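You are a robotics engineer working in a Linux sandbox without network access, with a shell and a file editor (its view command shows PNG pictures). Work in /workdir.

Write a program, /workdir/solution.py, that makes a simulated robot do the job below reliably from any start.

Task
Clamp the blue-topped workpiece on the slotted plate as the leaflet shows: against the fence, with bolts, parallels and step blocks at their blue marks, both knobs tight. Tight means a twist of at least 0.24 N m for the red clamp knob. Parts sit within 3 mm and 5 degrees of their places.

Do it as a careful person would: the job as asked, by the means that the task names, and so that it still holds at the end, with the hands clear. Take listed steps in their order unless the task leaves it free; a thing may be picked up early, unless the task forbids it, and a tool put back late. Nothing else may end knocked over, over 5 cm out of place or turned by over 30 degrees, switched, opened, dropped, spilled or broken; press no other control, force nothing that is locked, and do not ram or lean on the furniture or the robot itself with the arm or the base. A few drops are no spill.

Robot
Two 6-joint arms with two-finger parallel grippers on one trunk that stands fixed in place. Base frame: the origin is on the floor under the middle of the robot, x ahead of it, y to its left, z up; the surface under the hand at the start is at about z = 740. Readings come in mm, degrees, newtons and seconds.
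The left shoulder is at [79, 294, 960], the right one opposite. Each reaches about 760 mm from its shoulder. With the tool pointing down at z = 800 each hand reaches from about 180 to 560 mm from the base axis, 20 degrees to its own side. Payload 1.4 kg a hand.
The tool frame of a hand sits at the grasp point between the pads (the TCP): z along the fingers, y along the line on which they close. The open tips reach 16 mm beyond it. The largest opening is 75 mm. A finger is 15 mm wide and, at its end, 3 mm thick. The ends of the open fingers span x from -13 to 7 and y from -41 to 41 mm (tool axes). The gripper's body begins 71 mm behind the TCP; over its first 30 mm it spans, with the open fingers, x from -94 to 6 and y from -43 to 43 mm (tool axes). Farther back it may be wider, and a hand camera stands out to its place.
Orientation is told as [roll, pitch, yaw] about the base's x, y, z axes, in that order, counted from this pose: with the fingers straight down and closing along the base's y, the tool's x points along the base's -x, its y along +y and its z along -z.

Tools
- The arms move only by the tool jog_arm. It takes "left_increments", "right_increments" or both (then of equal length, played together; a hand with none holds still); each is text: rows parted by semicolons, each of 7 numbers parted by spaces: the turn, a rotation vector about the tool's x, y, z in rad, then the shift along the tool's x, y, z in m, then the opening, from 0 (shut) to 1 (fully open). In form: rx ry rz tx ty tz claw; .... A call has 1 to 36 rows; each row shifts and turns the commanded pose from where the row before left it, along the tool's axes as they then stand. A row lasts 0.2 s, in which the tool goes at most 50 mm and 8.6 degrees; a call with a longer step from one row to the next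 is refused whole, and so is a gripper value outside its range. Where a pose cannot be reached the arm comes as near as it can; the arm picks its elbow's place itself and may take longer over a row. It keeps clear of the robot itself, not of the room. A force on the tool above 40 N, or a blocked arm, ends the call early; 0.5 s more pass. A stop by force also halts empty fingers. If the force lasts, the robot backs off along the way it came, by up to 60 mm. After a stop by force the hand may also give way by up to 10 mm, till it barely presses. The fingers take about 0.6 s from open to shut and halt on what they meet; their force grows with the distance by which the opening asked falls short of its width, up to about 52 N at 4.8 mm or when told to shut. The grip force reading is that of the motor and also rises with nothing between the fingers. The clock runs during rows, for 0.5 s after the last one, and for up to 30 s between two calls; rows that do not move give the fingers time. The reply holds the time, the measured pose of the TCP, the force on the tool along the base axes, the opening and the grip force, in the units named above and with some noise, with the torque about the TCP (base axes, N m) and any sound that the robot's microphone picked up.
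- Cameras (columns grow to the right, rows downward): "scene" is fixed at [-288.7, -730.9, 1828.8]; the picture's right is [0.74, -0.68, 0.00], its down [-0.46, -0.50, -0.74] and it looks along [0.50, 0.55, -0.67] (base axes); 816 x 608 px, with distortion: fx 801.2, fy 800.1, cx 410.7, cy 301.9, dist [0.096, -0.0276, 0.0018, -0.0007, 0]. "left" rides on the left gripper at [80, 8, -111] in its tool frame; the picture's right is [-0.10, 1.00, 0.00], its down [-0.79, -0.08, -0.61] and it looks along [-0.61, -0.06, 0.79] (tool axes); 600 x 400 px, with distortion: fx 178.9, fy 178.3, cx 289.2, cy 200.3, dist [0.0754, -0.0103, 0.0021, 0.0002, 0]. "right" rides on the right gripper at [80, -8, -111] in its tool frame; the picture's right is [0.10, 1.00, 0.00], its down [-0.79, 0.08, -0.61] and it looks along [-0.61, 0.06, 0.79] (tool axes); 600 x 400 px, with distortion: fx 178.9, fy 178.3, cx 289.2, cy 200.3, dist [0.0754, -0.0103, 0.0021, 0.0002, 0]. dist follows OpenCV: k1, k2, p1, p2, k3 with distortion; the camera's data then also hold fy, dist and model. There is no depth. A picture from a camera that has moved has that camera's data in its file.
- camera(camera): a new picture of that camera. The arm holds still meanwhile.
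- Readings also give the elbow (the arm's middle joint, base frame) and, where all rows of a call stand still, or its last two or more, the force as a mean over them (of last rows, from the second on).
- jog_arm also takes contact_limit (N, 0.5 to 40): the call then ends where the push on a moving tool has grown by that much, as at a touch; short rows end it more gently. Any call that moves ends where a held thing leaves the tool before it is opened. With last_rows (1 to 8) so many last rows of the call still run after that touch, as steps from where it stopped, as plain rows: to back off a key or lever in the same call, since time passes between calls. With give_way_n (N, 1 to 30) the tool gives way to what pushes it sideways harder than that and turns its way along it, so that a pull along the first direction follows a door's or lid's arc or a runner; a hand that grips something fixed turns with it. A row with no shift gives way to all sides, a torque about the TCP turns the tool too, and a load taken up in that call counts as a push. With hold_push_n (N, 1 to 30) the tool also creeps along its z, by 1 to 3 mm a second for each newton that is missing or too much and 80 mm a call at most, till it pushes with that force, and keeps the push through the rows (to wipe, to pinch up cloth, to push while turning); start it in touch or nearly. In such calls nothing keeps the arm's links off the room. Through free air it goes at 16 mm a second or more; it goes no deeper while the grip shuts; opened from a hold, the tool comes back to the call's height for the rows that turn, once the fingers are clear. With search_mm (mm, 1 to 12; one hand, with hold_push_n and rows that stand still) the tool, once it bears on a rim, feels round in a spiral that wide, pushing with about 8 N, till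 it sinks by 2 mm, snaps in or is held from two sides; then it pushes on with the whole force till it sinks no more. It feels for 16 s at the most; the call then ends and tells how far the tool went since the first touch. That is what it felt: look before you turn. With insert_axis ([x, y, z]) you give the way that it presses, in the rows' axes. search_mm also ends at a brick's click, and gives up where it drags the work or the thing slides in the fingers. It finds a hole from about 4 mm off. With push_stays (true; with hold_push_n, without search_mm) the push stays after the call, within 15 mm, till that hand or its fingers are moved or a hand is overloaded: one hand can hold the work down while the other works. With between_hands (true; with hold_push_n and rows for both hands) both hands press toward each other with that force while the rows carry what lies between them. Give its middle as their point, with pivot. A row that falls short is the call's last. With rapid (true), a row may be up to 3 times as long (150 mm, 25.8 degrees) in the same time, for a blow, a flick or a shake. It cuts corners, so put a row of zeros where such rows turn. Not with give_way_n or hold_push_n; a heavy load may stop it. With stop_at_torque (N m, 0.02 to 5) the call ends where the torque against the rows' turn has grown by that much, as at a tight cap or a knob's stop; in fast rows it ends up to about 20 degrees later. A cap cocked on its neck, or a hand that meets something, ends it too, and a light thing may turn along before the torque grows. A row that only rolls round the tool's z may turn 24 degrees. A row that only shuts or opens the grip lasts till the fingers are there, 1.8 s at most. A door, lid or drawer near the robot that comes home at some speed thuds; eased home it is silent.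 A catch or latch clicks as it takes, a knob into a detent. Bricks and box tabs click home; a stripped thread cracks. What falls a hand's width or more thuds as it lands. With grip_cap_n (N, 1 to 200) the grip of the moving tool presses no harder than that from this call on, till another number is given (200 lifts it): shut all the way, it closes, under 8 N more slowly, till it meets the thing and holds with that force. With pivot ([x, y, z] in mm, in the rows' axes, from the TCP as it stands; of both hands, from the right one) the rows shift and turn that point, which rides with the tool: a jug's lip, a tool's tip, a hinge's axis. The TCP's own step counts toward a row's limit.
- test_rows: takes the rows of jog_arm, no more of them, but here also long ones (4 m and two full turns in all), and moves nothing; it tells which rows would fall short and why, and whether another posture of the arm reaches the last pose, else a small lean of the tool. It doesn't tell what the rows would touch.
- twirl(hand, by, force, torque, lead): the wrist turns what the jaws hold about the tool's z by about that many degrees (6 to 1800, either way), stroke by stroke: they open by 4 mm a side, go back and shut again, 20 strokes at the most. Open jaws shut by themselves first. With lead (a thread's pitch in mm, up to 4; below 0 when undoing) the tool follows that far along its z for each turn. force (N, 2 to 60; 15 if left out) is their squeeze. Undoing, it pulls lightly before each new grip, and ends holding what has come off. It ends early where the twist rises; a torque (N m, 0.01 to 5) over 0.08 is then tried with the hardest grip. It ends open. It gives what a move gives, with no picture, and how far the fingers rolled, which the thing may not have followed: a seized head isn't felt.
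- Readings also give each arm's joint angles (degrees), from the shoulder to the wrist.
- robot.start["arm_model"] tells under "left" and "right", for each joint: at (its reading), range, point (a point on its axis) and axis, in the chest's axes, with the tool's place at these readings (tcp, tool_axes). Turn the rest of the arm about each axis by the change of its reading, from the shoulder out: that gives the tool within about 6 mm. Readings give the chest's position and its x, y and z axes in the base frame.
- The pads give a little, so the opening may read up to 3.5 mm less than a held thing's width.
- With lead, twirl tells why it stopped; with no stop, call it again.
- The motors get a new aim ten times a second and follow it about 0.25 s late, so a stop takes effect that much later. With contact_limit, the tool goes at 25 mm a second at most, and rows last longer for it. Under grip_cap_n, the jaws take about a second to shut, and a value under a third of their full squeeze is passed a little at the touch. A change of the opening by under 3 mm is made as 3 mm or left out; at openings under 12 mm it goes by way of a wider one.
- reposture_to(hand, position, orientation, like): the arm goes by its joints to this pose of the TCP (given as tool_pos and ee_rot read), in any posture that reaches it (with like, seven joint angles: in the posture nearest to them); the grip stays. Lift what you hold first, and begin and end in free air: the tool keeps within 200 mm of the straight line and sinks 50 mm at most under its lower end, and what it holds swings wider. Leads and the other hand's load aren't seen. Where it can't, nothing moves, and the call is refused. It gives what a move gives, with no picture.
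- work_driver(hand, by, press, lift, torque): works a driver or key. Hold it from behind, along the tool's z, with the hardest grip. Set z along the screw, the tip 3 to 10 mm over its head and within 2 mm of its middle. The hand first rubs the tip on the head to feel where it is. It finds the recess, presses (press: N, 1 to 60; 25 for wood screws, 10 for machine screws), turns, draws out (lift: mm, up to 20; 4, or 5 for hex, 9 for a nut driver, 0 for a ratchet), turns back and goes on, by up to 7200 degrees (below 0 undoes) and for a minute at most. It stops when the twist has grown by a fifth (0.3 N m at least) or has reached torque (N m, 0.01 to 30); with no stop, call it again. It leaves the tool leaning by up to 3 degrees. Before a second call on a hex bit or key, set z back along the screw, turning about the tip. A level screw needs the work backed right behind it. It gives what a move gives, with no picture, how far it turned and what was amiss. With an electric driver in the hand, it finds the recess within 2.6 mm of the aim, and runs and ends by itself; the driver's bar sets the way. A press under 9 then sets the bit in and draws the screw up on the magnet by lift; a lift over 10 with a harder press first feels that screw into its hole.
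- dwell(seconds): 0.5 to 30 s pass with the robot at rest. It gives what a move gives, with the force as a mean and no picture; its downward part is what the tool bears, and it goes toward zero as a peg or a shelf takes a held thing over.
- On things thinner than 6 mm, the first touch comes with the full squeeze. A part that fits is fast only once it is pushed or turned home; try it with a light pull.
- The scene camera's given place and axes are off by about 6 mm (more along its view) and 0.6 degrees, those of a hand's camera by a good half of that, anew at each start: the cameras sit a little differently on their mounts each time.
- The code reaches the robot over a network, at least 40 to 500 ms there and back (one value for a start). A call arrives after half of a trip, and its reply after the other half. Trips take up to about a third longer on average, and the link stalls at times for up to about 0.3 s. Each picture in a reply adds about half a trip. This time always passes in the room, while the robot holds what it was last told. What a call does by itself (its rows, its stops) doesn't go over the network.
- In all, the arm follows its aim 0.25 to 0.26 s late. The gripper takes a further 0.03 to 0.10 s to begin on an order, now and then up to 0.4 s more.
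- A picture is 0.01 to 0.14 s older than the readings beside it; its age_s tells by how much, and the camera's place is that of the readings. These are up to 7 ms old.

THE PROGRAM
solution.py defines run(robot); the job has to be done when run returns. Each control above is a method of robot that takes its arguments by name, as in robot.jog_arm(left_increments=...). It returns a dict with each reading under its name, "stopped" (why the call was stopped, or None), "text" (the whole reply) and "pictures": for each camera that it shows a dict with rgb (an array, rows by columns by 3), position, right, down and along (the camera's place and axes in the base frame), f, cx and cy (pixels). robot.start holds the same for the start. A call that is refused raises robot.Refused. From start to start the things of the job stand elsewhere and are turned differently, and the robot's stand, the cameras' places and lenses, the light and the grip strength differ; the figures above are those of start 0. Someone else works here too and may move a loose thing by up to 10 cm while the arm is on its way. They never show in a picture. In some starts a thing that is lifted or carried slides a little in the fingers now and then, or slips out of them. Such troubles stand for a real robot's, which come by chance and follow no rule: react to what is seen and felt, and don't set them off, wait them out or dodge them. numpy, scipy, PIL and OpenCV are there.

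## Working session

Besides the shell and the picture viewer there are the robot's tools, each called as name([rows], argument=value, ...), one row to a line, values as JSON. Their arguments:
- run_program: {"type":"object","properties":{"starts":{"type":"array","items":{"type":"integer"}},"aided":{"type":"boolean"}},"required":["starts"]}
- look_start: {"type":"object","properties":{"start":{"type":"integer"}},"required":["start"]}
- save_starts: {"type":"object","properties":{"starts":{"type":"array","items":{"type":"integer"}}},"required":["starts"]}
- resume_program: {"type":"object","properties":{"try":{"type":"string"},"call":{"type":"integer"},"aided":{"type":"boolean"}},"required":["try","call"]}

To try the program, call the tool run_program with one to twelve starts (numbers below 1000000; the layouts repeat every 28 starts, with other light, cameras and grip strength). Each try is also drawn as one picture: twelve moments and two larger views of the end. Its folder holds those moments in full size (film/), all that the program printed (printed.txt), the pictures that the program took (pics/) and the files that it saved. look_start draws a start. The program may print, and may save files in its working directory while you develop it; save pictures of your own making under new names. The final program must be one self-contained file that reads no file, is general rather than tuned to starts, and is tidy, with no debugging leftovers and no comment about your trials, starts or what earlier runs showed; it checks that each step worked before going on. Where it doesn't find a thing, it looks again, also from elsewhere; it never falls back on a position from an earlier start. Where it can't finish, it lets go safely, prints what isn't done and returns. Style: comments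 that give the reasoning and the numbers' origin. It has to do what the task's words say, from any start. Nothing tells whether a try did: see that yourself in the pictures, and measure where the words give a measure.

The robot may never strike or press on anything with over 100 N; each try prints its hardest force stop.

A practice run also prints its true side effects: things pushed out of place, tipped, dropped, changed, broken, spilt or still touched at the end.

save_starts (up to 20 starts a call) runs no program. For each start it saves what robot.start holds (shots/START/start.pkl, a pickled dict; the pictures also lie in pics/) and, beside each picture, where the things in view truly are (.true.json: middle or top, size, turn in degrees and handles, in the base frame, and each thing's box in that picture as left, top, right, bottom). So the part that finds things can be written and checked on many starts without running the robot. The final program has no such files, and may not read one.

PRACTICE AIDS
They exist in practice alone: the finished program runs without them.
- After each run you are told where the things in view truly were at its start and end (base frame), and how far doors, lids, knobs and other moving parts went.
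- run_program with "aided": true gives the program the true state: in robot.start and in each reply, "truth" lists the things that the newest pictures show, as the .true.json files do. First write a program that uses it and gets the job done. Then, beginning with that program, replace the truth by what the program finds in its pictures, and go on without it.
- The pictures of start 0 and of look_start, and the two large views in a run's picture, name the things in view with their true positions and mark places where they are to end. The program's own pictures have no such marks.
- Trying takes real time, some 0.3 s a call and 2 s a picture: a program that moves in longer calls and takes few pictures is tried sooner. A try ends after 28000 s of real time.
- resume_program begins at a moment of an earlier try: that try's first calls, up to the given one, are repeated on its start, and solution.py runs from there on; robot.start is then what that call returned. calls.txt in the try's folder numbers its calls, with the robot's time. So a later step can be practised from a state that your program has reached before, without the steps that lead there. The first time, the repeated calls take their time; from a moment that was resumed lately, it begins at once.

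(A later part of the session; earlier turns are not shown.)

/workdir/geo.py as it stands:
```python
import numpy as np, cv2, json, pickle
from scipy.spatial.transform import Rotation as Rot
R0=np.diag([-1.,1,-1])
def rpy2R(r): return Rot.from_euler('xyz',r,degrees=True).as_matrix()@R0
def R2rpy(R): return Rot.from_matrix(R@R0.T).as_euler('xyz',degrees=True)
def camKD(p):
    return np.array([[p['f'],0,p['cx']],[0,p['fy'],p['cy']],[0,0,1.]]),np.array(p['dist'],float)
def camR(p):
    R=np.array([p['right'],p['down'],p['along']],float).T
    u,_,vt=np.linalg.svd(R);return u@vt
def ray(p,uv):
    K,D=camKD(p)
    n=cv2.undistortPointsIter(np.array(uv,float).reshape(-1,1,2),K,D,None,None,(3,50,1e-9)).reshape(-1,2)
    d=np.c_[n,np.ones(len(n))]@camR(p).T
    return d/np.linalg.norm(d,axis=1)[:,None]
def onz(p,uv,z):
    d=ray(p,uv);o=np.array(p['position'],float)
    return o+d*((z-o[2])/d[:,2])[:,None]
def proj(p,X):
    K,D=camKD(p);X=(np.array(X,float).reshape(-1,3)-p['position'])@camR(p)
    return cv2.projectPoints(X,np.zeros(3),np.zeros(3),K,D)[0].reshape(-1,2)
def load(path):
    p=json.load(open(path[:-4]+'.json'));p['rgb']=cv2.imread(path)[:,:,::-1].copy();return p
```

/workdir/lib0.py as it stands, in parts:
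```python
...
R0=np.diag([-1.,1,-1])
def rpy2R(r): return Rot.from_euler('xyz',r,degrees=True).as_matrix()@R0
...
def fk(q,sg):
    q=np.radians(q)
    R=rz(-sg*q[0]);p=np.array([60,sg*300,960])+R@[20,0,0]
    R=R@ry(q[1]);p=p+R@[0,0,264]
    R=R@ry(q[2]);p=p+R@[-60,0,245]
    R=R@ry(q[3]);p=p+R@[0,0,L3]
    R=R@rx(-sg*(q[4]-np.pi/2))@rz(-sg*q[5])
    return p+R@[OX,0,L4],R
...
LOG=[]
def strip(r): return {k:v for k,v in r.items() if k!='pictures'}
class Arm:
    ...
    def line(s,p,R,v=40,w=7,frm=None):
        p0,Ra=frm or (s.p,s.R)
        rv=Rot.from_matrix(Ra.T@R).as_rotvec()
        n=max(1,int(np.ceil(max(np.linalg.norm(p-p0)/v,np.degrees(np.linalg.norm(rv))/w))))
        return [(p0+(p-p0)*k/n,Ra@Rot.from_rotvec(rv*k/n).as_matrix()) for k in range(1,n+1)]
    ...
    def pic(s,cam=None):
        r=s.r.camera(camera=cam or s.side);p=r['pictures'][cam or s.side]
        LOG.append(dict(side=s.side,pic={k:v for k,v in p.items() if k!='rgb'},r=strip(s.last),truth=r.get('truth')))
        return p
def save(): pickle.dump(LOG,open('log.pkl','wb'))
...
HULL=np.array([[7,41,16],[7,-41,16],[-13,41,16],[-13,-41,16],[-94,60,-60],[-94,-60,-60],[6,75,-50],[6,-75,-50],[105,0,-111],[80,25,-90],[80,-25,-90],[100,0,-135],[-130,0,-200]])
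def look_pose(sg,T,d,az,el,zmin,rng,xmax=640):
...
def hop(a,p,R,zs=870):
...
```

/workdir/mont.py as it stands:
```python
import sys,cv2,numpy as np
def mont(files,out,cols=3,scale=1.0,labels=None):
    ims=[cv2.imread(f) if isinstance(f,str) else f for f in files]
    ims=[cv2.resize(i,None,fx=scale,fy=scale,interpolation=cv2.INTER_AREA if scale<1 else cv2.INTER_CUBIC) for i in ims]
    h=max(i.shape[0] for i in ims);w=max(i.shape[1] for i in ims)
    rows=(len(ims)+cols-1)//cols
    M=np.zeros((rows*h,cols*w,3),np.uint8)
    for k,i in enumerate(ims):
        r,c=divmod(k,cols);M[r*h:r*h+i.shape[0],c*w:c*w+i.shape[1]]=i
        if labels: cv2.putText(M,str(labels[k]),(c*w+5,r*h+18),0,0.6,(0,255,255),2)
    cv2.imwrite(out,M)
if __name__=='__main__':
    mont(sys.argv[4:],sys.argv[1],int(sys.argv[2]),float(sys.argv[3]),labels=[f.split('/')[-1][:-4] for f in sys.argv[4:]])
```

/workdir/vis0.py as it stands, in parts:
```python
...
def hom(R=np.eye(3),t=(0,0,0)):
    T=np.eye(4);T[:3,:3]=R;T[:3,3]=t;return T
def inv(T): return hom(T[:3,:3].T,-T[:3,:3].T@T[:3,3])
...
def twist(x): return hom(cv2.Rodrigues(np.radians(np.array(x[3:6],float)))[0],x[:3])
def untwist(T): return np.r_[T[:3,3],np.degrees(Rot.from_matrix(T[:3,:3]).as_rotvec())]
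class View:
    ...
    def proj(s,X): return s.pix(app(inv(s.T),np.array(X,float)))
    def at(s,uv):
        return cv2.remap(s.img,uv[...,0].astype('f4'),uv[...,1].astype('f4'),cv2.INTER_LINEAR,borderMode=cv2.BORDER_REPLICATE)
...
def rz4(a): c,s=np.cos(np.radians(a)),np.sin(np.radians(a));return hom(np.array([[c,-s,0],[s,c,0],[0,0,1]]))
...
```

```bash
cd /workdir; cat > cal2.py <<'E'
from vis0 import *
import lib0,pickle,sys
from lib0 import fk,ik,rpy2R,rx,ry,rz
from scipy.optimize import least_squares
np.set_printoptions(precision=2,suppress=True,linewidth=200)
def feats(o,sg):
    r=o['r'];s=o['side'];T=hom(rpy2R(r[s+'_ee_rot']),r[s+'_tool_pos']);o['tool']=T
    o['q']=np.array(r[s+'_joint angles'])[[0,1,3,4,5,6]]
    o['X']=inv(T)@o['read']
    qc=np.array([x for x in o['qc'] if x is not None]);st=np.zeros(6)
    for j in range(6):
        y=qc[0,j]
        for x in qc[:,j]: y=np.clip(y,x-.6,x+.6)
        st[j]=(qc[-1,j]-y)/.6
    o['dir']=st;o['dq']=qc[-1]-o['q']
def grav(q):
    a=np.radians(q[1]);b=a+np.radians(q[2]);c=b+np.radians(q[3])
    g4=np.sin(c)*.15*1.2;g3=g4+np.sin(b-.24)*.25*2.2;g2=g3+np.sin(a)*.264*3.6
    return np.array([0,g2,g3,g4,np.cos(c)*np.sin(np.radians(q[4]-90))*.08,0])*9.8
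for run in sys.argv[1:]:
  O=[o for o in pickle.load(open(f'tmp/cal_{run}.pkl','rb')) if 'n' in o and o['n']>480]
  for side,sg in (('left',1),('right',-1)):
    A=[o for o in O if o['side']==side]
    for o in A: feats(o,sg)
    X=A[0]['X']
    E=np.array([untwist(inv(hom(*fk(o['q'],sg)[::-1]))@o['tool']) for o in A]);print(run,side,len(A),'fk err',E.mean(0),E.std(0))
    for name,use in (('off',''),('off+grav','g'),('off+grav+dir','gd'),('+scale','gds'),('+dq','gdq'),('sin','gdc')):
        def res(x):
            out=[]
            W=hom(t=x[:3])@rz4(x[3])
            for o in A:
                q=o['q'];d=x[4:10].copy()
                if 'g' in use:d+=x[16:22]*grav(q)
                if 'd' in use:d+=x[22:28]*o['dir']
                if 's' in use:d+=x[28:34]*(q-[30,40,70,60,90,0])/57
                if 'q' in use:d+=x[28:34]*o['dq']
                if 'c' in use:d+=x[28:34]*np.sin(np.radians(q))+x[34:40]*np.cos(np.radians(q))
                T=hom(*fk(q+d,sg)[::-1])@inv(hom(*fk(q,sg)[::-1]))@o['tool']@X@twist(x[10:16])
                e=untwist(inv(T)@W@o['T']);out.append(e*[1,1,1,3,3,3])
            return np.r_[np.ravel(out),x[4:]*.05]
        x=np.zeros(40);x[:3]=np.median([o['W'][:3,3] for o in A],0)
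        s=least_squares(res,x,loss='soft_l1');e=s.fun[:6*len(A)].reshape(-1,6)/[1,1,1,3,3,3];x=s.x
        print(name,'mad',np.median(abs(e),0)*1.48,'W',x[:4],'\n   off',x[4:10],'cam',x[10:16],'g',x[16:22],'\n   dir',x[22:28],'x',x[28:40])
E
python3 cal2.py 007_start2 007_start13
```

```text
007_start2 left 38 fk err [-0.01  0.05 -0.08 -0.   -0.01  0.  ] [0.26 0.27 0.23 0.06 0.05 0.05]
off mad [0.65 0.82 0.95 0.12 0.2  0.17] W [442.76  50.75 771.5    0.81] 
   off [ 0.01 -0.08  0.46  2.18  2.7  -3.97] cam [ 3.37 -4.27  1.09  0.03 -1.22  1.79] g [0. 0. 0. 0. 0. 0.] 
   dir [0. 0. 0. 0. 0. 0.] x [0. 0. 0. 0. 0. 0. 0. 0. 0. 0. 0. 0.]
off+grav mad [0.51 0.65 0.82 0.16 0.22 0.16] W [441.89  51.2  772.65   0.82] 
   off [ 0.   -0.91  0.04  2.53  2.69 -4.7 ] cam [ 1.73 -5.07  2.13 -0.   -0.78  1.2 ] g [0.   0.05 0.06 0.33 0.3  0.  ] 
   dir [0. 0. 0. 0. 0. 0.] x [0. 0. 0. 0. 0. 0. 0. 0. 0. 0. 0. 0.]
off+grav+dir mad [0.43 0.74 0.52 0.15 0.16 0.15] W [443.    51.12 772.71   0.85] 
   off [ 0.01 -0.53 -0.2   2.53  2.68 -4.87] cam [ 1.44 -4.67  1.64  0.01 -0.67  1.06] g [0.   0.04 0.06 0.24 0.41 0.  ] 
   dir [-0.13 -0.04 -0.   -0.04 -0.   -0.03] x [0. 0. 0. 0. 0. 0. 0. 0. 0. 0. 0. 0.]
+scale mad [0.45 0.74 0.4  0.15 0.17 0.14] W [442.76  51.45 771.48   0.9 ] 
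   off [-0.01 -1.12  0.78  2.1   2.68 -4.48] cam [ 2.25 -4.61  1.6  -0.01 -0.9   1.36] g [ 0.    0.09 -0.05  0.77 -0.51 -0.  ] 
   dir [-0.15 -0.02  0.   -0.05 -0.   -0.05] x [ 0.14 -0.46 -0.05  0.62 -0.53  0.04  0.    0.    0.    0.    0.    0.  ]
+dq mad [0.39 0.75 0.49 0.16 0.13 0.14] W [443.07  51.2  772.84   0.86] 
   off [-0.01 -0.54 -0.23  2.55  2.68 -4.76] cam [ 1.7  -4.64  1.63 -0.   -0.74  1.16] g [0.   0.04 0.06 0.24 0.47 0.  ] 
   dir [-0.13 -0.03 -0.01 -0.04 -0.07 -0.09] x [-0.   -0.02  0.   -0.02  0.16  0.13  0.    0.    0.    0.    0.    0.  ]
sin mad [0.43 0.77 0.38 0.13 0.17 0.13] W [446.75  57.9  770.32   1.86] 
   off [-0.01 -1.19  0.83  1.09  2.48 -4.84] cam [ 1.55 -4.98  1.9   0.   -0.71  1.1 ] g [ 0.    0.    0.04  0.8  -0.84  0.  ] 
   dir [-0.14 -0.02  0.01 -0.05 -0.   -0.05] x [-0.26  0.54 -0.44  1.    0.2   0.01 -0.97  0.86  0.13  0.01  0.85  0.07]
007_start2 right 59 fk err [-0.03  0.04  0.01 -0.01 -0.   -0.  ] [0.21 0.24 0.22 0.04 0.04 0.04]
off mad [0.93 1.15 0.43 0.23 0.26 0.15] W [464.26  41.   770.77   0.22] 
   off [-0.01  0.16 -0.25 -3.3   0.36 -1.36] cam [ 6.46  3.45 -7.98 -0.53 -1.46  1.51] g [0. 0. 0. 0. 0. 0.] 
   dir [0. 0. 0. 0. 0. 0.] x [0. 0. 0. 0. 0. 0. 0. 0. 0. 0. 0. 0.]
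off+grav mad [0.65 0.99 0.5  0.19 0.2  0.16] W [463.38  40.39 773.12   0.19] 
   off [ 0.   -0.75 -0.1  -2.97  0.4  -0.75] cam [ 5.19  3.32 -7.85 -0.51 -1.09  1.07] g [ 0.    0.06 -0.04  0.26  0.19  0.  ] 
   dir [0. 0. 0. 0. 0. 0.] x [0. 0. 0. 0. 0. 0. 0. 0. 0. 0. 0. 0.]
off+grav+dir mad [0.45 0.77 0.37 0.18 0.17 0.14] W [464.37  40.99 772.5    0.2 ] 
   off [-0.01 -0.36 -0.71 -2.97  0.37  0.1 ] cam [ 3.31  3.4  -7.74 -0.52 -0.56  0.37] g [-0.    0.04  0.03  0.17  0.01 -0.  ] 
   dir [-0.14  0.    0.02 -0.02 -0.06 -0.01] x [0. 0. 0. 0. 0. 0. 0. 0. 0. 0. 0. 0.]
+scale mad [0.49 0.79 0.36 0.18 0.13 0.15] W [464.61  41.11 773.6    0.21] 
   off [-0.    1.35 -2.16 -2.55  0.39  0.18] cam [ 3.1   3.47 -7.8  -0.52 -0.5   0.3 ] g [-0.   -0.11  0.24 -0.45  3.62  0.  ] 
   dir [-0.12  0.01  0.02 -0.01 -0.05 -0.  ] x [-0.17  1.06 -0.13 -0.69  2.24 -0.02  0.    0.    0.    0.    0.    0.  ]
+dq mad [0.47 0.73 0.37 0.18 0.14 0.14] W [464.42  41.14 772.55   0.21] 
   off [-0.01 -0.26 -0.78 -2.96  0.38  0.2 ] cam [ 3.04  3.39 -7.76 -0.52 -0.49  0.27] g [ 0.    0.03  0.04  0.18 -0.09 -0.  ] 
   dir [-0.16 -0.09 -0.03 -0.1   0.   -0.09] x [ 0.06  0.14  0.09  0.22 -0.16  0.19  0.    0.    0.    0.    0.    0.  ]
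sin mad [0.51 0.76 0.36 0.18 0.12 0.16] W [463.69  42.01 773.54   0.35] 
   off [ 0.    0.56 -1.44 -2.56  0.42  0.43] cam [ 2.63  3.46 -7.84 -0.52 -0.38  0.14] g [-0.   -0.05  0.17 -0.41  4.53  0.  ] 
   dir [-0.13  0.    0.02 -0.01 -0.05  0.01] x [-0.05  0.61 -0.35 -0.38 -0.03 -0.05  0.18 -0.28  0.13  0.62 -2.98 -0.05]
007_start13 left 54 fk err [ 0.02  0.01  0.    0.   -0.    0.01] [0.25 0.21 0.22 0.05 0.05 0.06]
off mad [0.8  1.26 1.   0.19 0.14 0.19] W [389.95 -60.36 770.75  -0.04] 
   off [ 0.02  0.5  -0.16  2.67  0.64 -0.21] cam [-0.81 -3.21  0.98 -0.22 -0.27  0.3 ] g [0. 0. 0. 0. 0. 0.] 
   dir [0. 0. 0. 0. 0. 0.] x [0. 0. 0. 0. 0. 0. 0. 0. 0. 0. 0. 0.]
off+grav mad [0.8  1.2  0.97 0.16 0.17 0.16] W [389.24 -59.62 772.14   0.06] 
   off [ 0.01 -0.6   0.05  2.91  0.62  0.52] cam [ 0.67 -3.72  1.58 -0.2  -0.64  0.83] g [ 0.    0.07 -0.03  0.41  0.25  0.  ] 
   dir [0. 0. 0. 0. 0. 0.] x [0. 0. 0. 0. 0. 0. 0. 0. 0. 0. 0. 0.]
off+grav+dir mad [0.52 0.71 0.58 0.11 0.13 0.13] W [390.03 -60.05 773.19   0.09] 
   off [-0.01 -0.4  -0.15  3.04  0.63  0.32] cam [ 0.27 -3.21  0.88 -0.2  -0.48  0.64] g [-0.    0.07 -0.05  0.4   0.29 -0.  ] 
   dir [-0.15 -0.05  0.03 -0.03 -0.1   0.  ] x [0. 0. 0. 0. 0. 0. 0. 0. 0. 0. 0. 0.]
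+scale mad [0.45 0.74 0.55 0.11 0.13 0.12] W [389.81 -60.06 772.76   0.06] 
   off [ 0.01 -0.38  0.49  2.83  0.63 -0.09] cam [-0.62 -3.11  0.73 -0.2  -0.23  0.33] g [ 0.    0.07 -0.14  0.72 -0.71  0.  ] 
   dir [-0.15 -0.05  0.04 -0.06 -0.1  -0.  ] x [ 0.   -0.1  -0.1   0.31 -0.6   0.    0.    0.    0.    0.    0.    0.  ]
+dq mad [0.53 0.69 0.63 0.1  0.13 0.14] W [389.97 -60.21 772.94   0.04] 
   off [ 0.01 -0.36 -0.3   3.01  0.63  0.56] cam [ 0.89 -3.23  0.93 -0.19 -0.65  0.86] g [-0.    0.07 -0.03  0.42  0.32  0.  ] 
   dir [-0.17 -0.1  -0.04 -0.09 -0.16  0.  ] x [ 0.06  0.08  0.16  0.19  0.19 -0.01  0.    0.    0.    0.    0.    0.  ]
sin mad [0.45 0.63 0.52 0.12 0.13 0.11] W [398.8  -51.71 772.16   1.48] 
   off [-0.01 -0.36  0.53  2.31  2.09 -0.27] cam [-0.9  -3.32  0.98 -0.2  -0.16  0.22] g [ 0.    0.04 -0.09  0.68 -2.06  0.  ] 
   dir [-0.16 -0.04  0.04 -0.06 -0.1  -0.  ] x [-0.82  0.21 -0.39  0.51 -1.47 -0.   -1.21  0.27  0.13  0.1   1.57  0.03]
007_start13 right 49 fk err [-0.   -0.01  0.01 -0.    0.01 -0.02] [0.22 0.25 0.25 0.05 0.05 0.05]
off mad [0.86 0.89 0.62 0.23 0.21 0.15] W [417.62 -61.   767.37   0.13] 
   off [ 0.   -0.51  0.87 -4.85  0.49 -2.73] cam [ 7.32 -1.77  3.77 -0.01 -1.45  2.09] g [0. 0. 0. 0. 0. 0.] 
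   dir [0. 0. 0. 0. 0. 0.] x [0. 0. 0. 0. 0. 0. 0. 0. 0. 0. 0. 0.]
off+grav mad [0.94 1.04 0.74 0.19 0.23 0.19] W [416.73 -61.32 769.34   0.08] 
   off [ 0.02 -1.51  0.8  -4.47  0.49 -2.14] cam [ 6.13 -2.14  4.1   0.01 -1.14  1.67] g [-0.    0.07 -0.    0.26  0.24  0.  ] 
   dir [0. 0. 0. 0. 0. 0.] x [0. 0. 0. 0. 0. 0. 0. 0. 0. 0. 0. 0.]
off+grav+dir mad [0.87 1.03 0.57 0.19 0.18 0.15] W [417.2  -61.13 769.21   0.12] 
   off [ 0.02 -1.29  0.58 -4.46  0.49 -1.96] cam [ 5.6  -2.05  3.99  0.   -1.    1.5 ] g [ 0.    0.06  0.01  0.25  0.11 -0.  ] 
   dir [-0.1   0.02 -0.   -0.01 -0.04 -0.04] x [0. 0. 0. 0. 0. 0. 0. 0. 0. 0. 0. 0.]
+scale mad [0.63 0.92 0.4  0.2  0.18 0.18] W [416.58 -61.7  770.6    0.14] 
   off [-0.   -2.76  2.61 -4.58  0.49 -1.96] cam [ 5.41 -1.11  2.87  0.   -0.97  1.47] g [-0.    0.16 -0.28  0.43  3.57 -0.  ] 
   dir [-0.09  0.04  0.03  0.02 -0.04 -0.05] x [ 0.01 -1.27 -0.59 -0.26  2.56  0.03  0.    0.    0.    0.    0.    0.  ]
+dq mad [0.82 0.98 0.45 0.19 0.17 0.17] W [417.73 -61.33 769.42   0.1 ] 
   off [-0.   -1.17  0.58 -4.44  0.45 -2.17] cam [ 6.05 -1.88  3.84  0.01 -1.12  1.66] g [ 0.    0.05 -0.01  0.27  0.17  0.  ] 
   dir [-0.02  0.02 -0.02 -0.   -0.15 -0.21] x [-0.35 -0.01  0.03 -0.04  0.33  0.41  0.    0.    0.    0.    0.    0.  ]
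sin mad [0.67 0.88 0.46 0.2  0.17 0.18] W [416.91 -62.06 771.18   0.1 ] 
   off [ 0.01 -2.6   3.32 -4.46 -1.34 -1.96] cam [ 5.33 -0.71  2.41 -0.   -0.94  1.42] g [ 0.    0.34 -0.48  0.58  3.05 -0.  ] 
   dir [-0.1   0.04  0.03  0.02 -0.03 -0.04] x [-0.04 -3.19  0.1  -0.19  1.83  0.04 -0.07 -0.09  0.65  0.04 -2.    0.05]
```

```bash
cd /workdir
python3 - <<'E'
import pickle,cv2
from mont import mont
ims=[]
for run in ('007_start2',):
    O=[o for o in pickle.load(open(f'tmp/cal_{run}.pkl','rb')) if 'finger' in o]
    for k in (0,2,4,5,7,9):
        o=O[k];print(o['f'],o['r'][o['side']+'_grip_width'])
        im=cv2.imread(o['f'])[150:400,120:470];im=(255*(im/255.)**.55).astype('u1');ims.append(im)
mont(ims,'tmp/m1.png',3,1.8)
E
```

```text
runs/007_start2/pics/151_left.png 75.1
runs/007_start2/pics/155_left.png 25.1
runs/007_start2/pics/159_left.png 0.0
runs/007_start2/pics/295_right.png 75.1
runs/007_start2/pics/299_right.png 25.1
runs/007_start2/pics/304_right.png 0.0
```

View /workdir/tmp/m1.png

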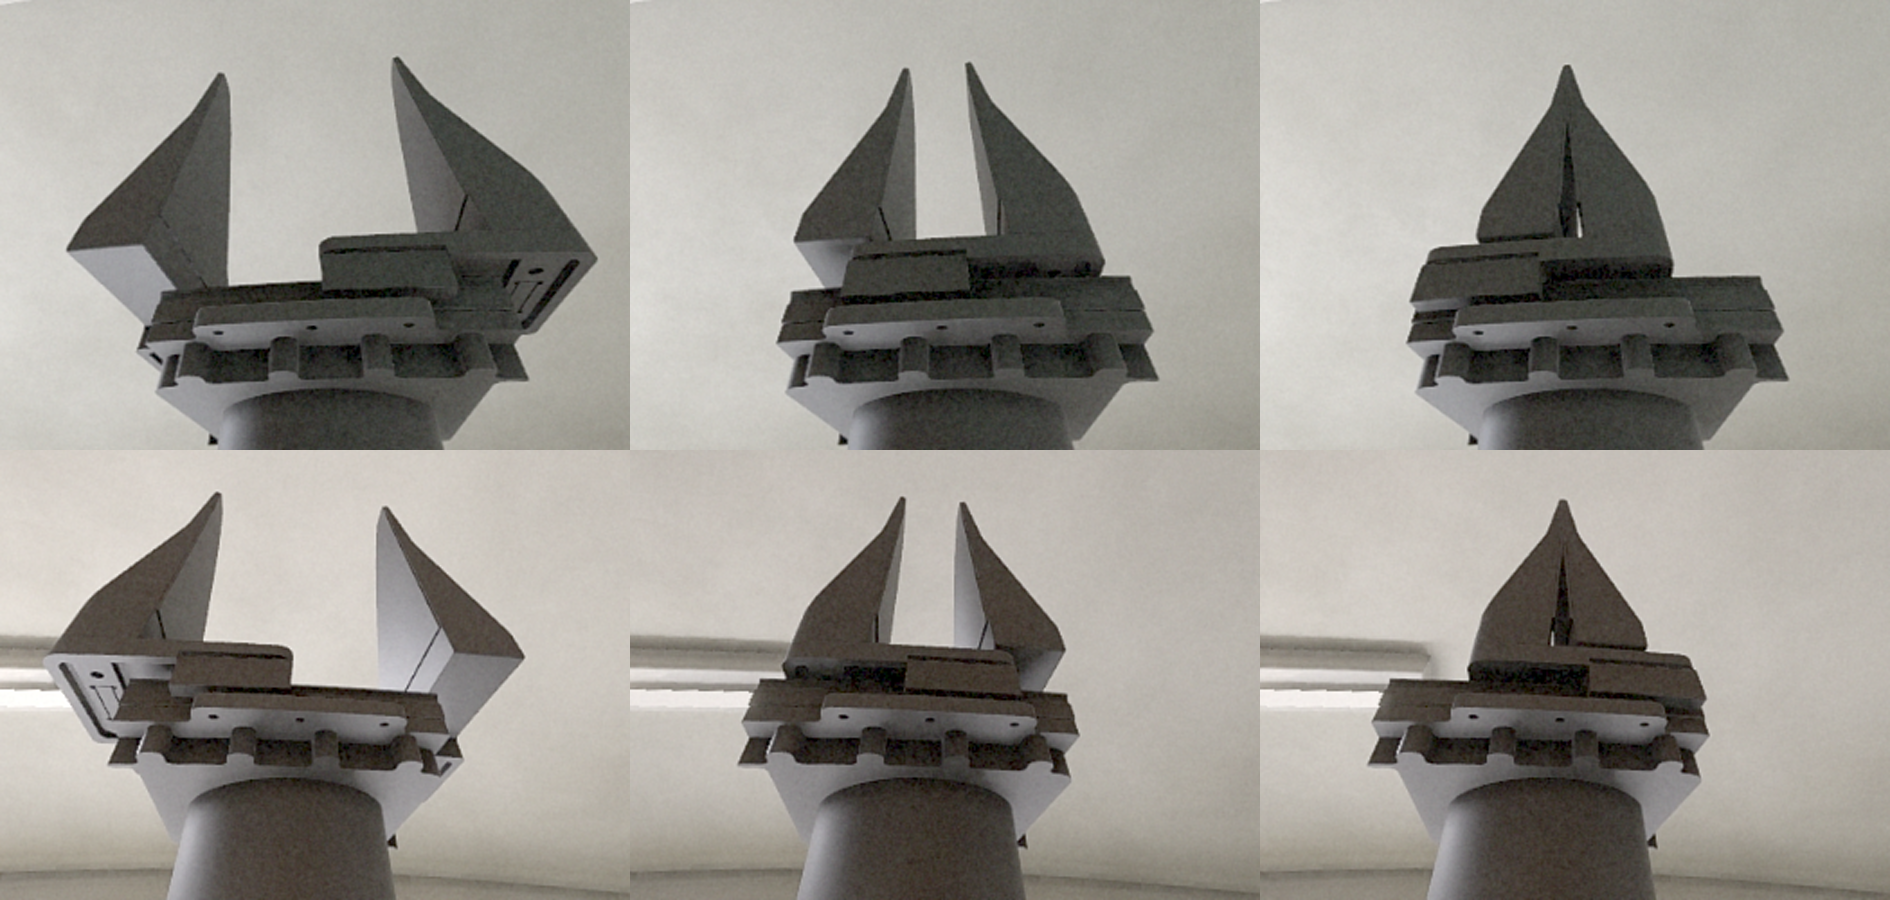

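```bash
cd /workdir; python3 - <<'E'
from vis0 import *
from lib0 import rpy2R
import pickle
from mont import mont
np.set_printoptions(precision=2,suppress=True,linewidth=200)
ims=[]
for s in range(8):
    d=pickle.load(open(f'shots/{s}/start.pkl','rb'))
    for side in ('left','right'):
        p=d['pictures'][side];v=View(p);X=inv(hom(rpy2R(d[side+'_ee_rot']),d[side+'_tool_pos']))@v.read
        if s<4: print(s,side,untwist(X),p['f'],p['cx'],p['cy'],p['dist'])
    im=d['pictures']['left']['rgb'][160:400,130:470,::-1];im=(255*(im/255.)**.6).astype('u1')
    for x,y in ((236,183),(333,176)): cv2.circle(im,(x-130,y-160),1,(0,255,255),-1)
    ims.append(im)
mont(ims,'tmp/m1.png',4,1.3)
E
```

```text
0 left [  80.23    8.54 -110.88  -28.48  -31.24   91.68] 178.9 289.2 200.3 [ 0.08 -0.01  0.    0.    0.  ]
0 right [  81.08   -7.94 -110.65  -30.62  -27.63   81.04] 178.9 289.2 200.3 [ 0.08 -0.01  0.    0.    0.  ]
1 left [  80.57    8.34 -110.98  -28.52  -31.28   91.75] 178.9 289.2 200.3 [ 0.08 -0.01  0.    0.    0.  ]
1 right [  80.95   -8.51 -110.89  -30.58  -27.75   81.14] 178.9 289.2 200.3 [ 0.08 -0.01  0.    0.    0.  ]
2 left [  80.4     7.4  -110.87  -28.41  -31.46   91.76] 178.9 289.2 200.3 [ 0.08 -0.01  0.    0.    0.  ]
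2 right [  79.77   -7.36 -110.86  -30.54  -27.73   81.13] 178.9 289.2 200.3 [ 0.08 -0.01  0.    0.    0.  ]
3 left [  81.06    7.47 -110.77  -28.35  -31.39   91.78] 178.9 289.2 200.3 [ 0.08 -0.01  0.    0.    0.  ]
3 right [  79.52   -7.85 -110.62  -30.43  -27.67   81.09] 178.9 289.2 200.3 [ 0.08 -0.01  0.    0.    0.  ]
```

View /workdir/tmp/m1.png

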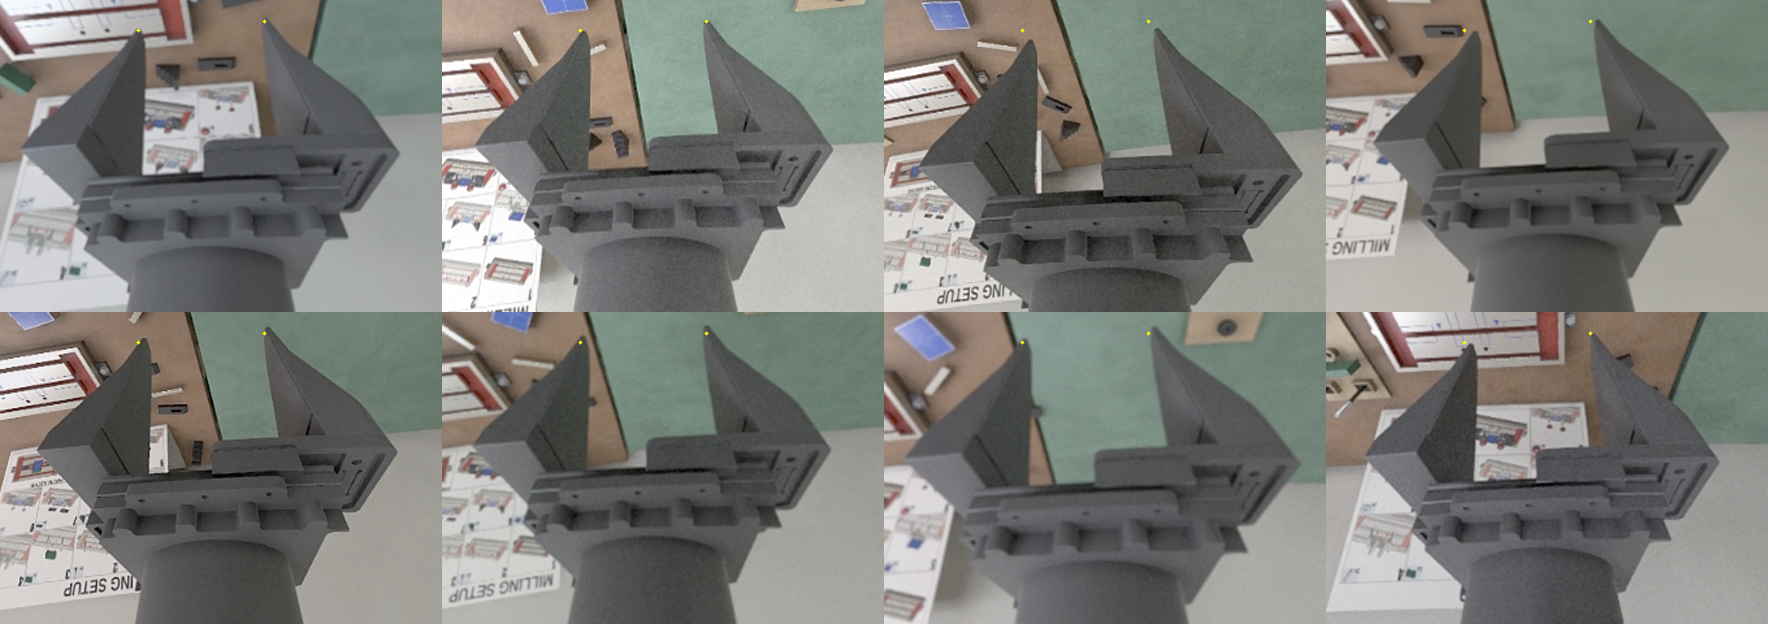

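```bash
cd /workdir; cat > fing1.py <<'E'
from vis0 import *
import pickle
from mont import mont
from scipy.ndimage import gaussian_filter1d
np.set_printoptions(precision=1,suppress=True,linewidth=220)
XL=twist([80.3,7.9,-110.85,-28.46,-31.33,91.74]);XR=twist([80.3,-7.9,-110.85,-30.54,-27.70,81.10])
res={}
if __name__=='__main__':
 can=np.full((700,1400,3),255,'u1');cols=[(255,0,0),(0,150,0),(0,0,255),(0,0,0)];ci=0
 for run in ('007_start2','007_start13'):
  O=[o for o in pickle.load(open(f'tmp/cal_{run}.pkl','rb')) if 'finger' in o]
  for side,sg,X in (('left',1,XL),('right',-1,XR)):
    A=[o for o in O if o['side']==side][:3];ang=np.arange(28,60,.25);t=np.arange(-1.1,1.1,.002);pts={}
    for o in A:
        v=View(load(o['f']));v.T=X;w=o['r'][side+'_grip_width']
        a=np.radians(ang)[:,None];d=np.stack([-np.sin(a)+0*t,0*a+t*sg,np.cos(a)+0*t],-1)
        g=v.at(v.proj(X[:3,3]+100*d))[...,1]
        for i in range(len(ang)):
            bg=np.percentile(g[i,300:800],90);m=g[i]<bg*.72;e=np.flatnonzero(m[1:]!=m[:-1]);gr=abs(gaussian_filter1d(g[i],1.5,order=1))
            if len(e)==4:
                for k,j in enumerate(e):
                    jj=np.arange(j-5,j+7);W=gr[jj]**3;pts.setdefault((i,k),[]).append((w/2*(-1 if k<2 else 1),(t[jj]*W).sum()/W.sum()))
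    C={k:[] for k in range(4)}
    for (i,k),p in pts.items():
        if len(p)==3:
            p=np.array(p);r,y=np.polyfit(p[:,1],p[:,0],1);a=np.radians(ang[i])
            C[k].append([X[0,3]-r*np.sin(a),X[1,3]*sg-y,X[2,3]+r*np.cos(a)])
    for k in C:
        c=np.array(C[k]);res[run,side,k]=c
        for x,y,z in c: cv2.circle(can,(int(500+x*6),int(500+z*6)),1,cols[ci],-1);cv2.circle(can,(int(1000+(y+(-8 if k<2 else 8))*6),int(500+z*6)),1,cols[ci],-1)
    ci+=1
 for x in range(-80,21,10): cv2.line(can,(500+x*6,0),(500+x*6,700),(200,200,200) if x else (0,0,0))
 for z in range(-80,31,10): cv2.line(can,(0,500+z*6),(1400,500+z*6),(200,200,200) if z else (0,0,0))
 for y in range(-50,51,10): cv2.line(can,(1000+y*6,0),(1000+y*6,700),(200,200,200) if y else (0,0,0))
 cv2.imwrite('tmp/m1.png',can);pickle.dump(res,open('tmp/fing.pkl','wb'))
E
python3 fing1.py
```

```text
Traceback (most recent call last):
  File "/workdir/fing1.py", line 22, in <module>
    jj=np.arange(j-5,j+7);W=gr[jj]**3;pts.setdefault((i,k),[]).append((w/2*(-1 if k<2 else 1),(t[jj]*W).sum()/W.sum()))
                            ~~^^^^
IndexError: index 1100 is out of bounds for axis 0 with size 1100
```

View /workdir/tmp/m1.png

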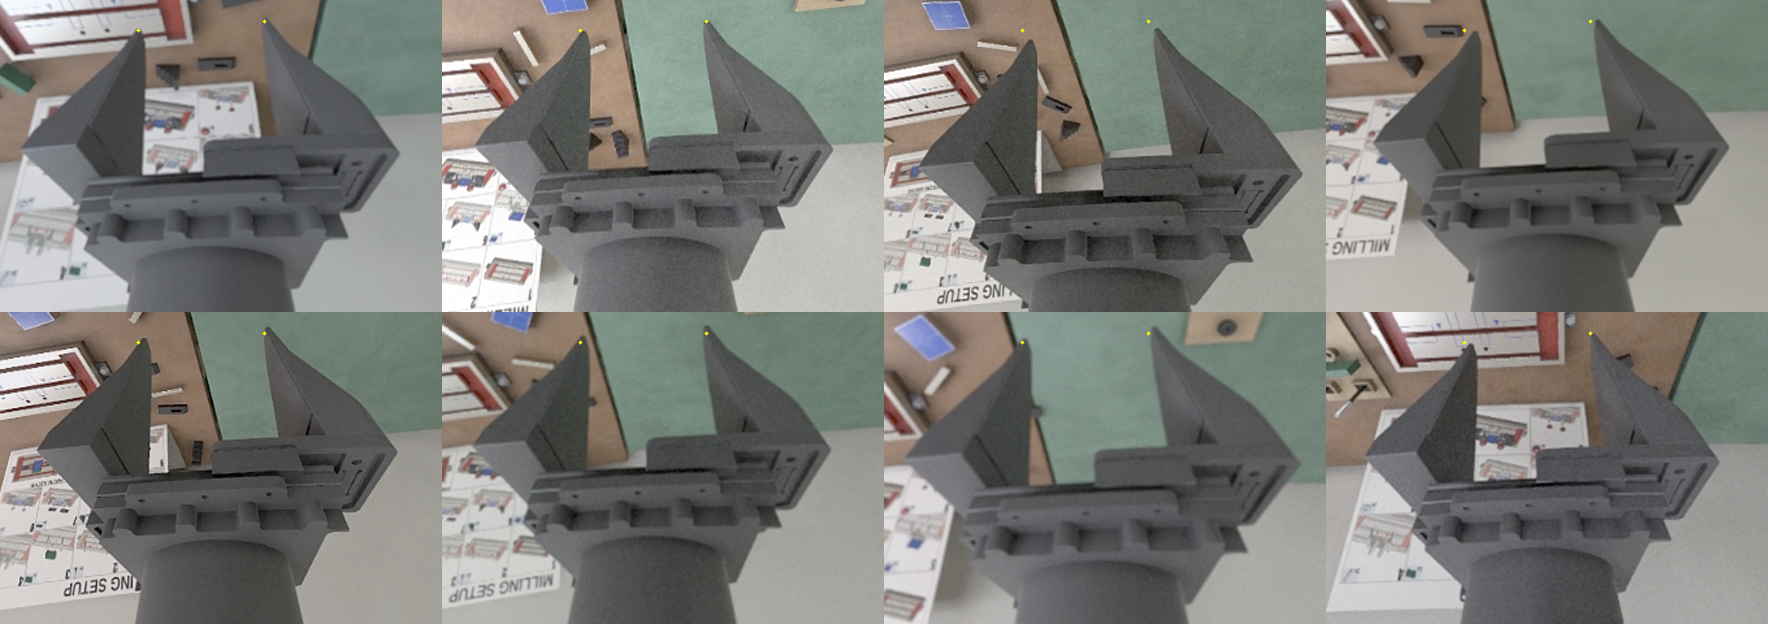

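```bash
cd /workdir; sed -i 's/if len(e)==4:/if len(e)==4 and e[0]>6 and e[-1]<1090:/' fing1.py; python3 fing1.py
```

```text
(no output)
```

View /workdir/tmp/m1.png

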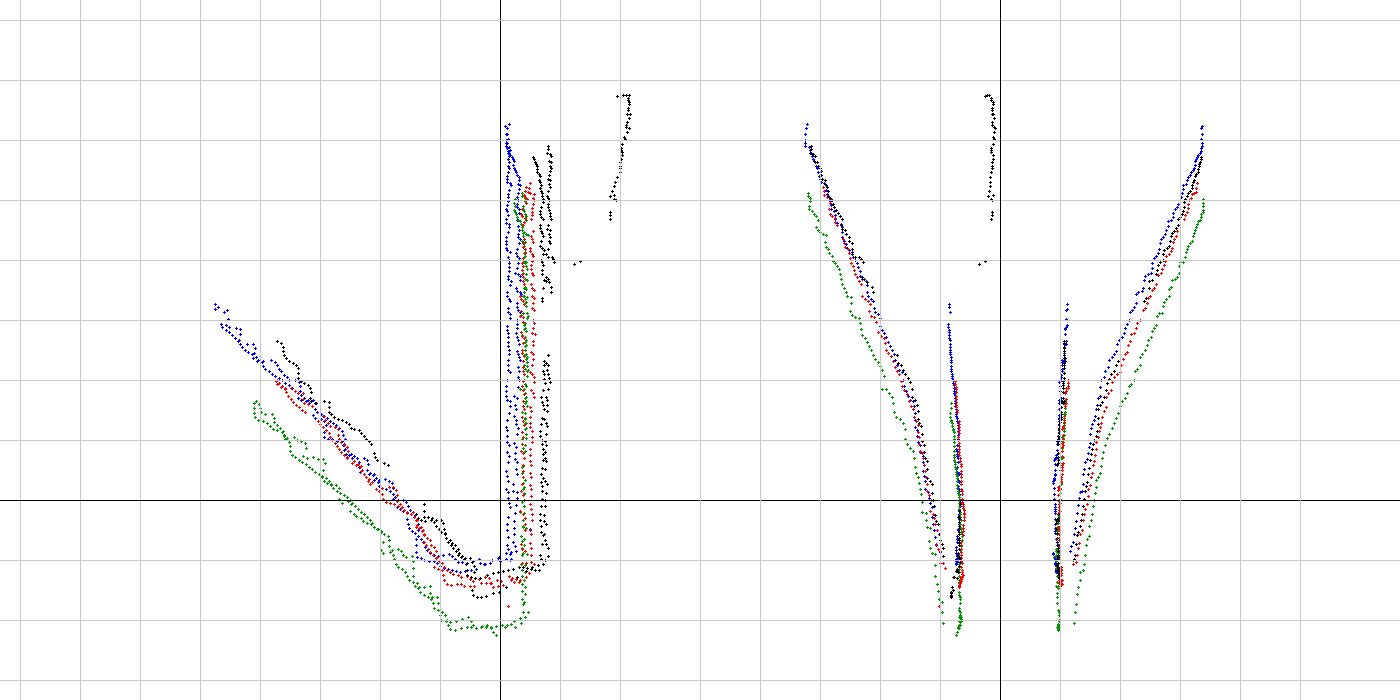

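```bash
cd /workdir
sed -i 's/^def save(): .*/def save(): pickle.dump(LOG,open("log.pkl","wb"))\nimport builtins\n_f=None\ndef print(*a):\n    global _f\n    _f=_f or open("dbg.txt","w");builtins.print(*a,file=_f,flush=True)/' lib0.py
cat lib0.py > solution.py; cat >> solution.py <<'E'
def run(robot):
    rng=np.random.default_rng(0)
    L=Arm(robot,'left');Rr=Arm(robot,'right')
    T=[t for t in robot.start['truth']]
    if isinstance(robot.start['truth'],dict): T=robot.start['truth']['things']
    def shots(a,name,T,views,zmin):
        for d,az,el in views:
            for dd in (0,15,30,50,80):
                P=look_pose(a.sg,T,d+dd,az,el,zmin,rng,xmax=680)
                if P:
                    H=P[0]+HULL@P[1].T
                    if all(np.hypot(*(H[H[:,2]<865][:,:2]-t['centre'][:2]).T).min(initial=999)>70 for t in bolts): break
                P=None
            if P is None: print('none',name,d,az,el);continue
            hop(a,*P);a.pic();LOG[-1]['name']=name;print('PIC',name,d+dd,az,el)
    bolts=[t for t in T if t['name']=='slot bolt']
    hop(L,np.array([300,420,950.]),R0)
    for t in T:
        if t['name'] in('red clamp knob','stop fence') and t['tilt']>0:
            shots(Rr,t['name'],t['centre'],[(110,0,60),(100,45,40),(100,-45,40),(100,90,45)],800)
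    if any(t['name']=='red clamp knob' and t['tilt']==180 for t in T):
        hop(Rr,np.array([330,-200,1000.]),rpy2R([0,-50,80]))
        for y in (0,60,90,-90):
            hop(L,np.array([420,80,1000.]),rpy2R([0,0,-y-30]));Rr.pic();LOG[-1]['name']='hand';LOG[-1]['other']=strip(L.last)
    save()
E
```

```text
(no output)
```

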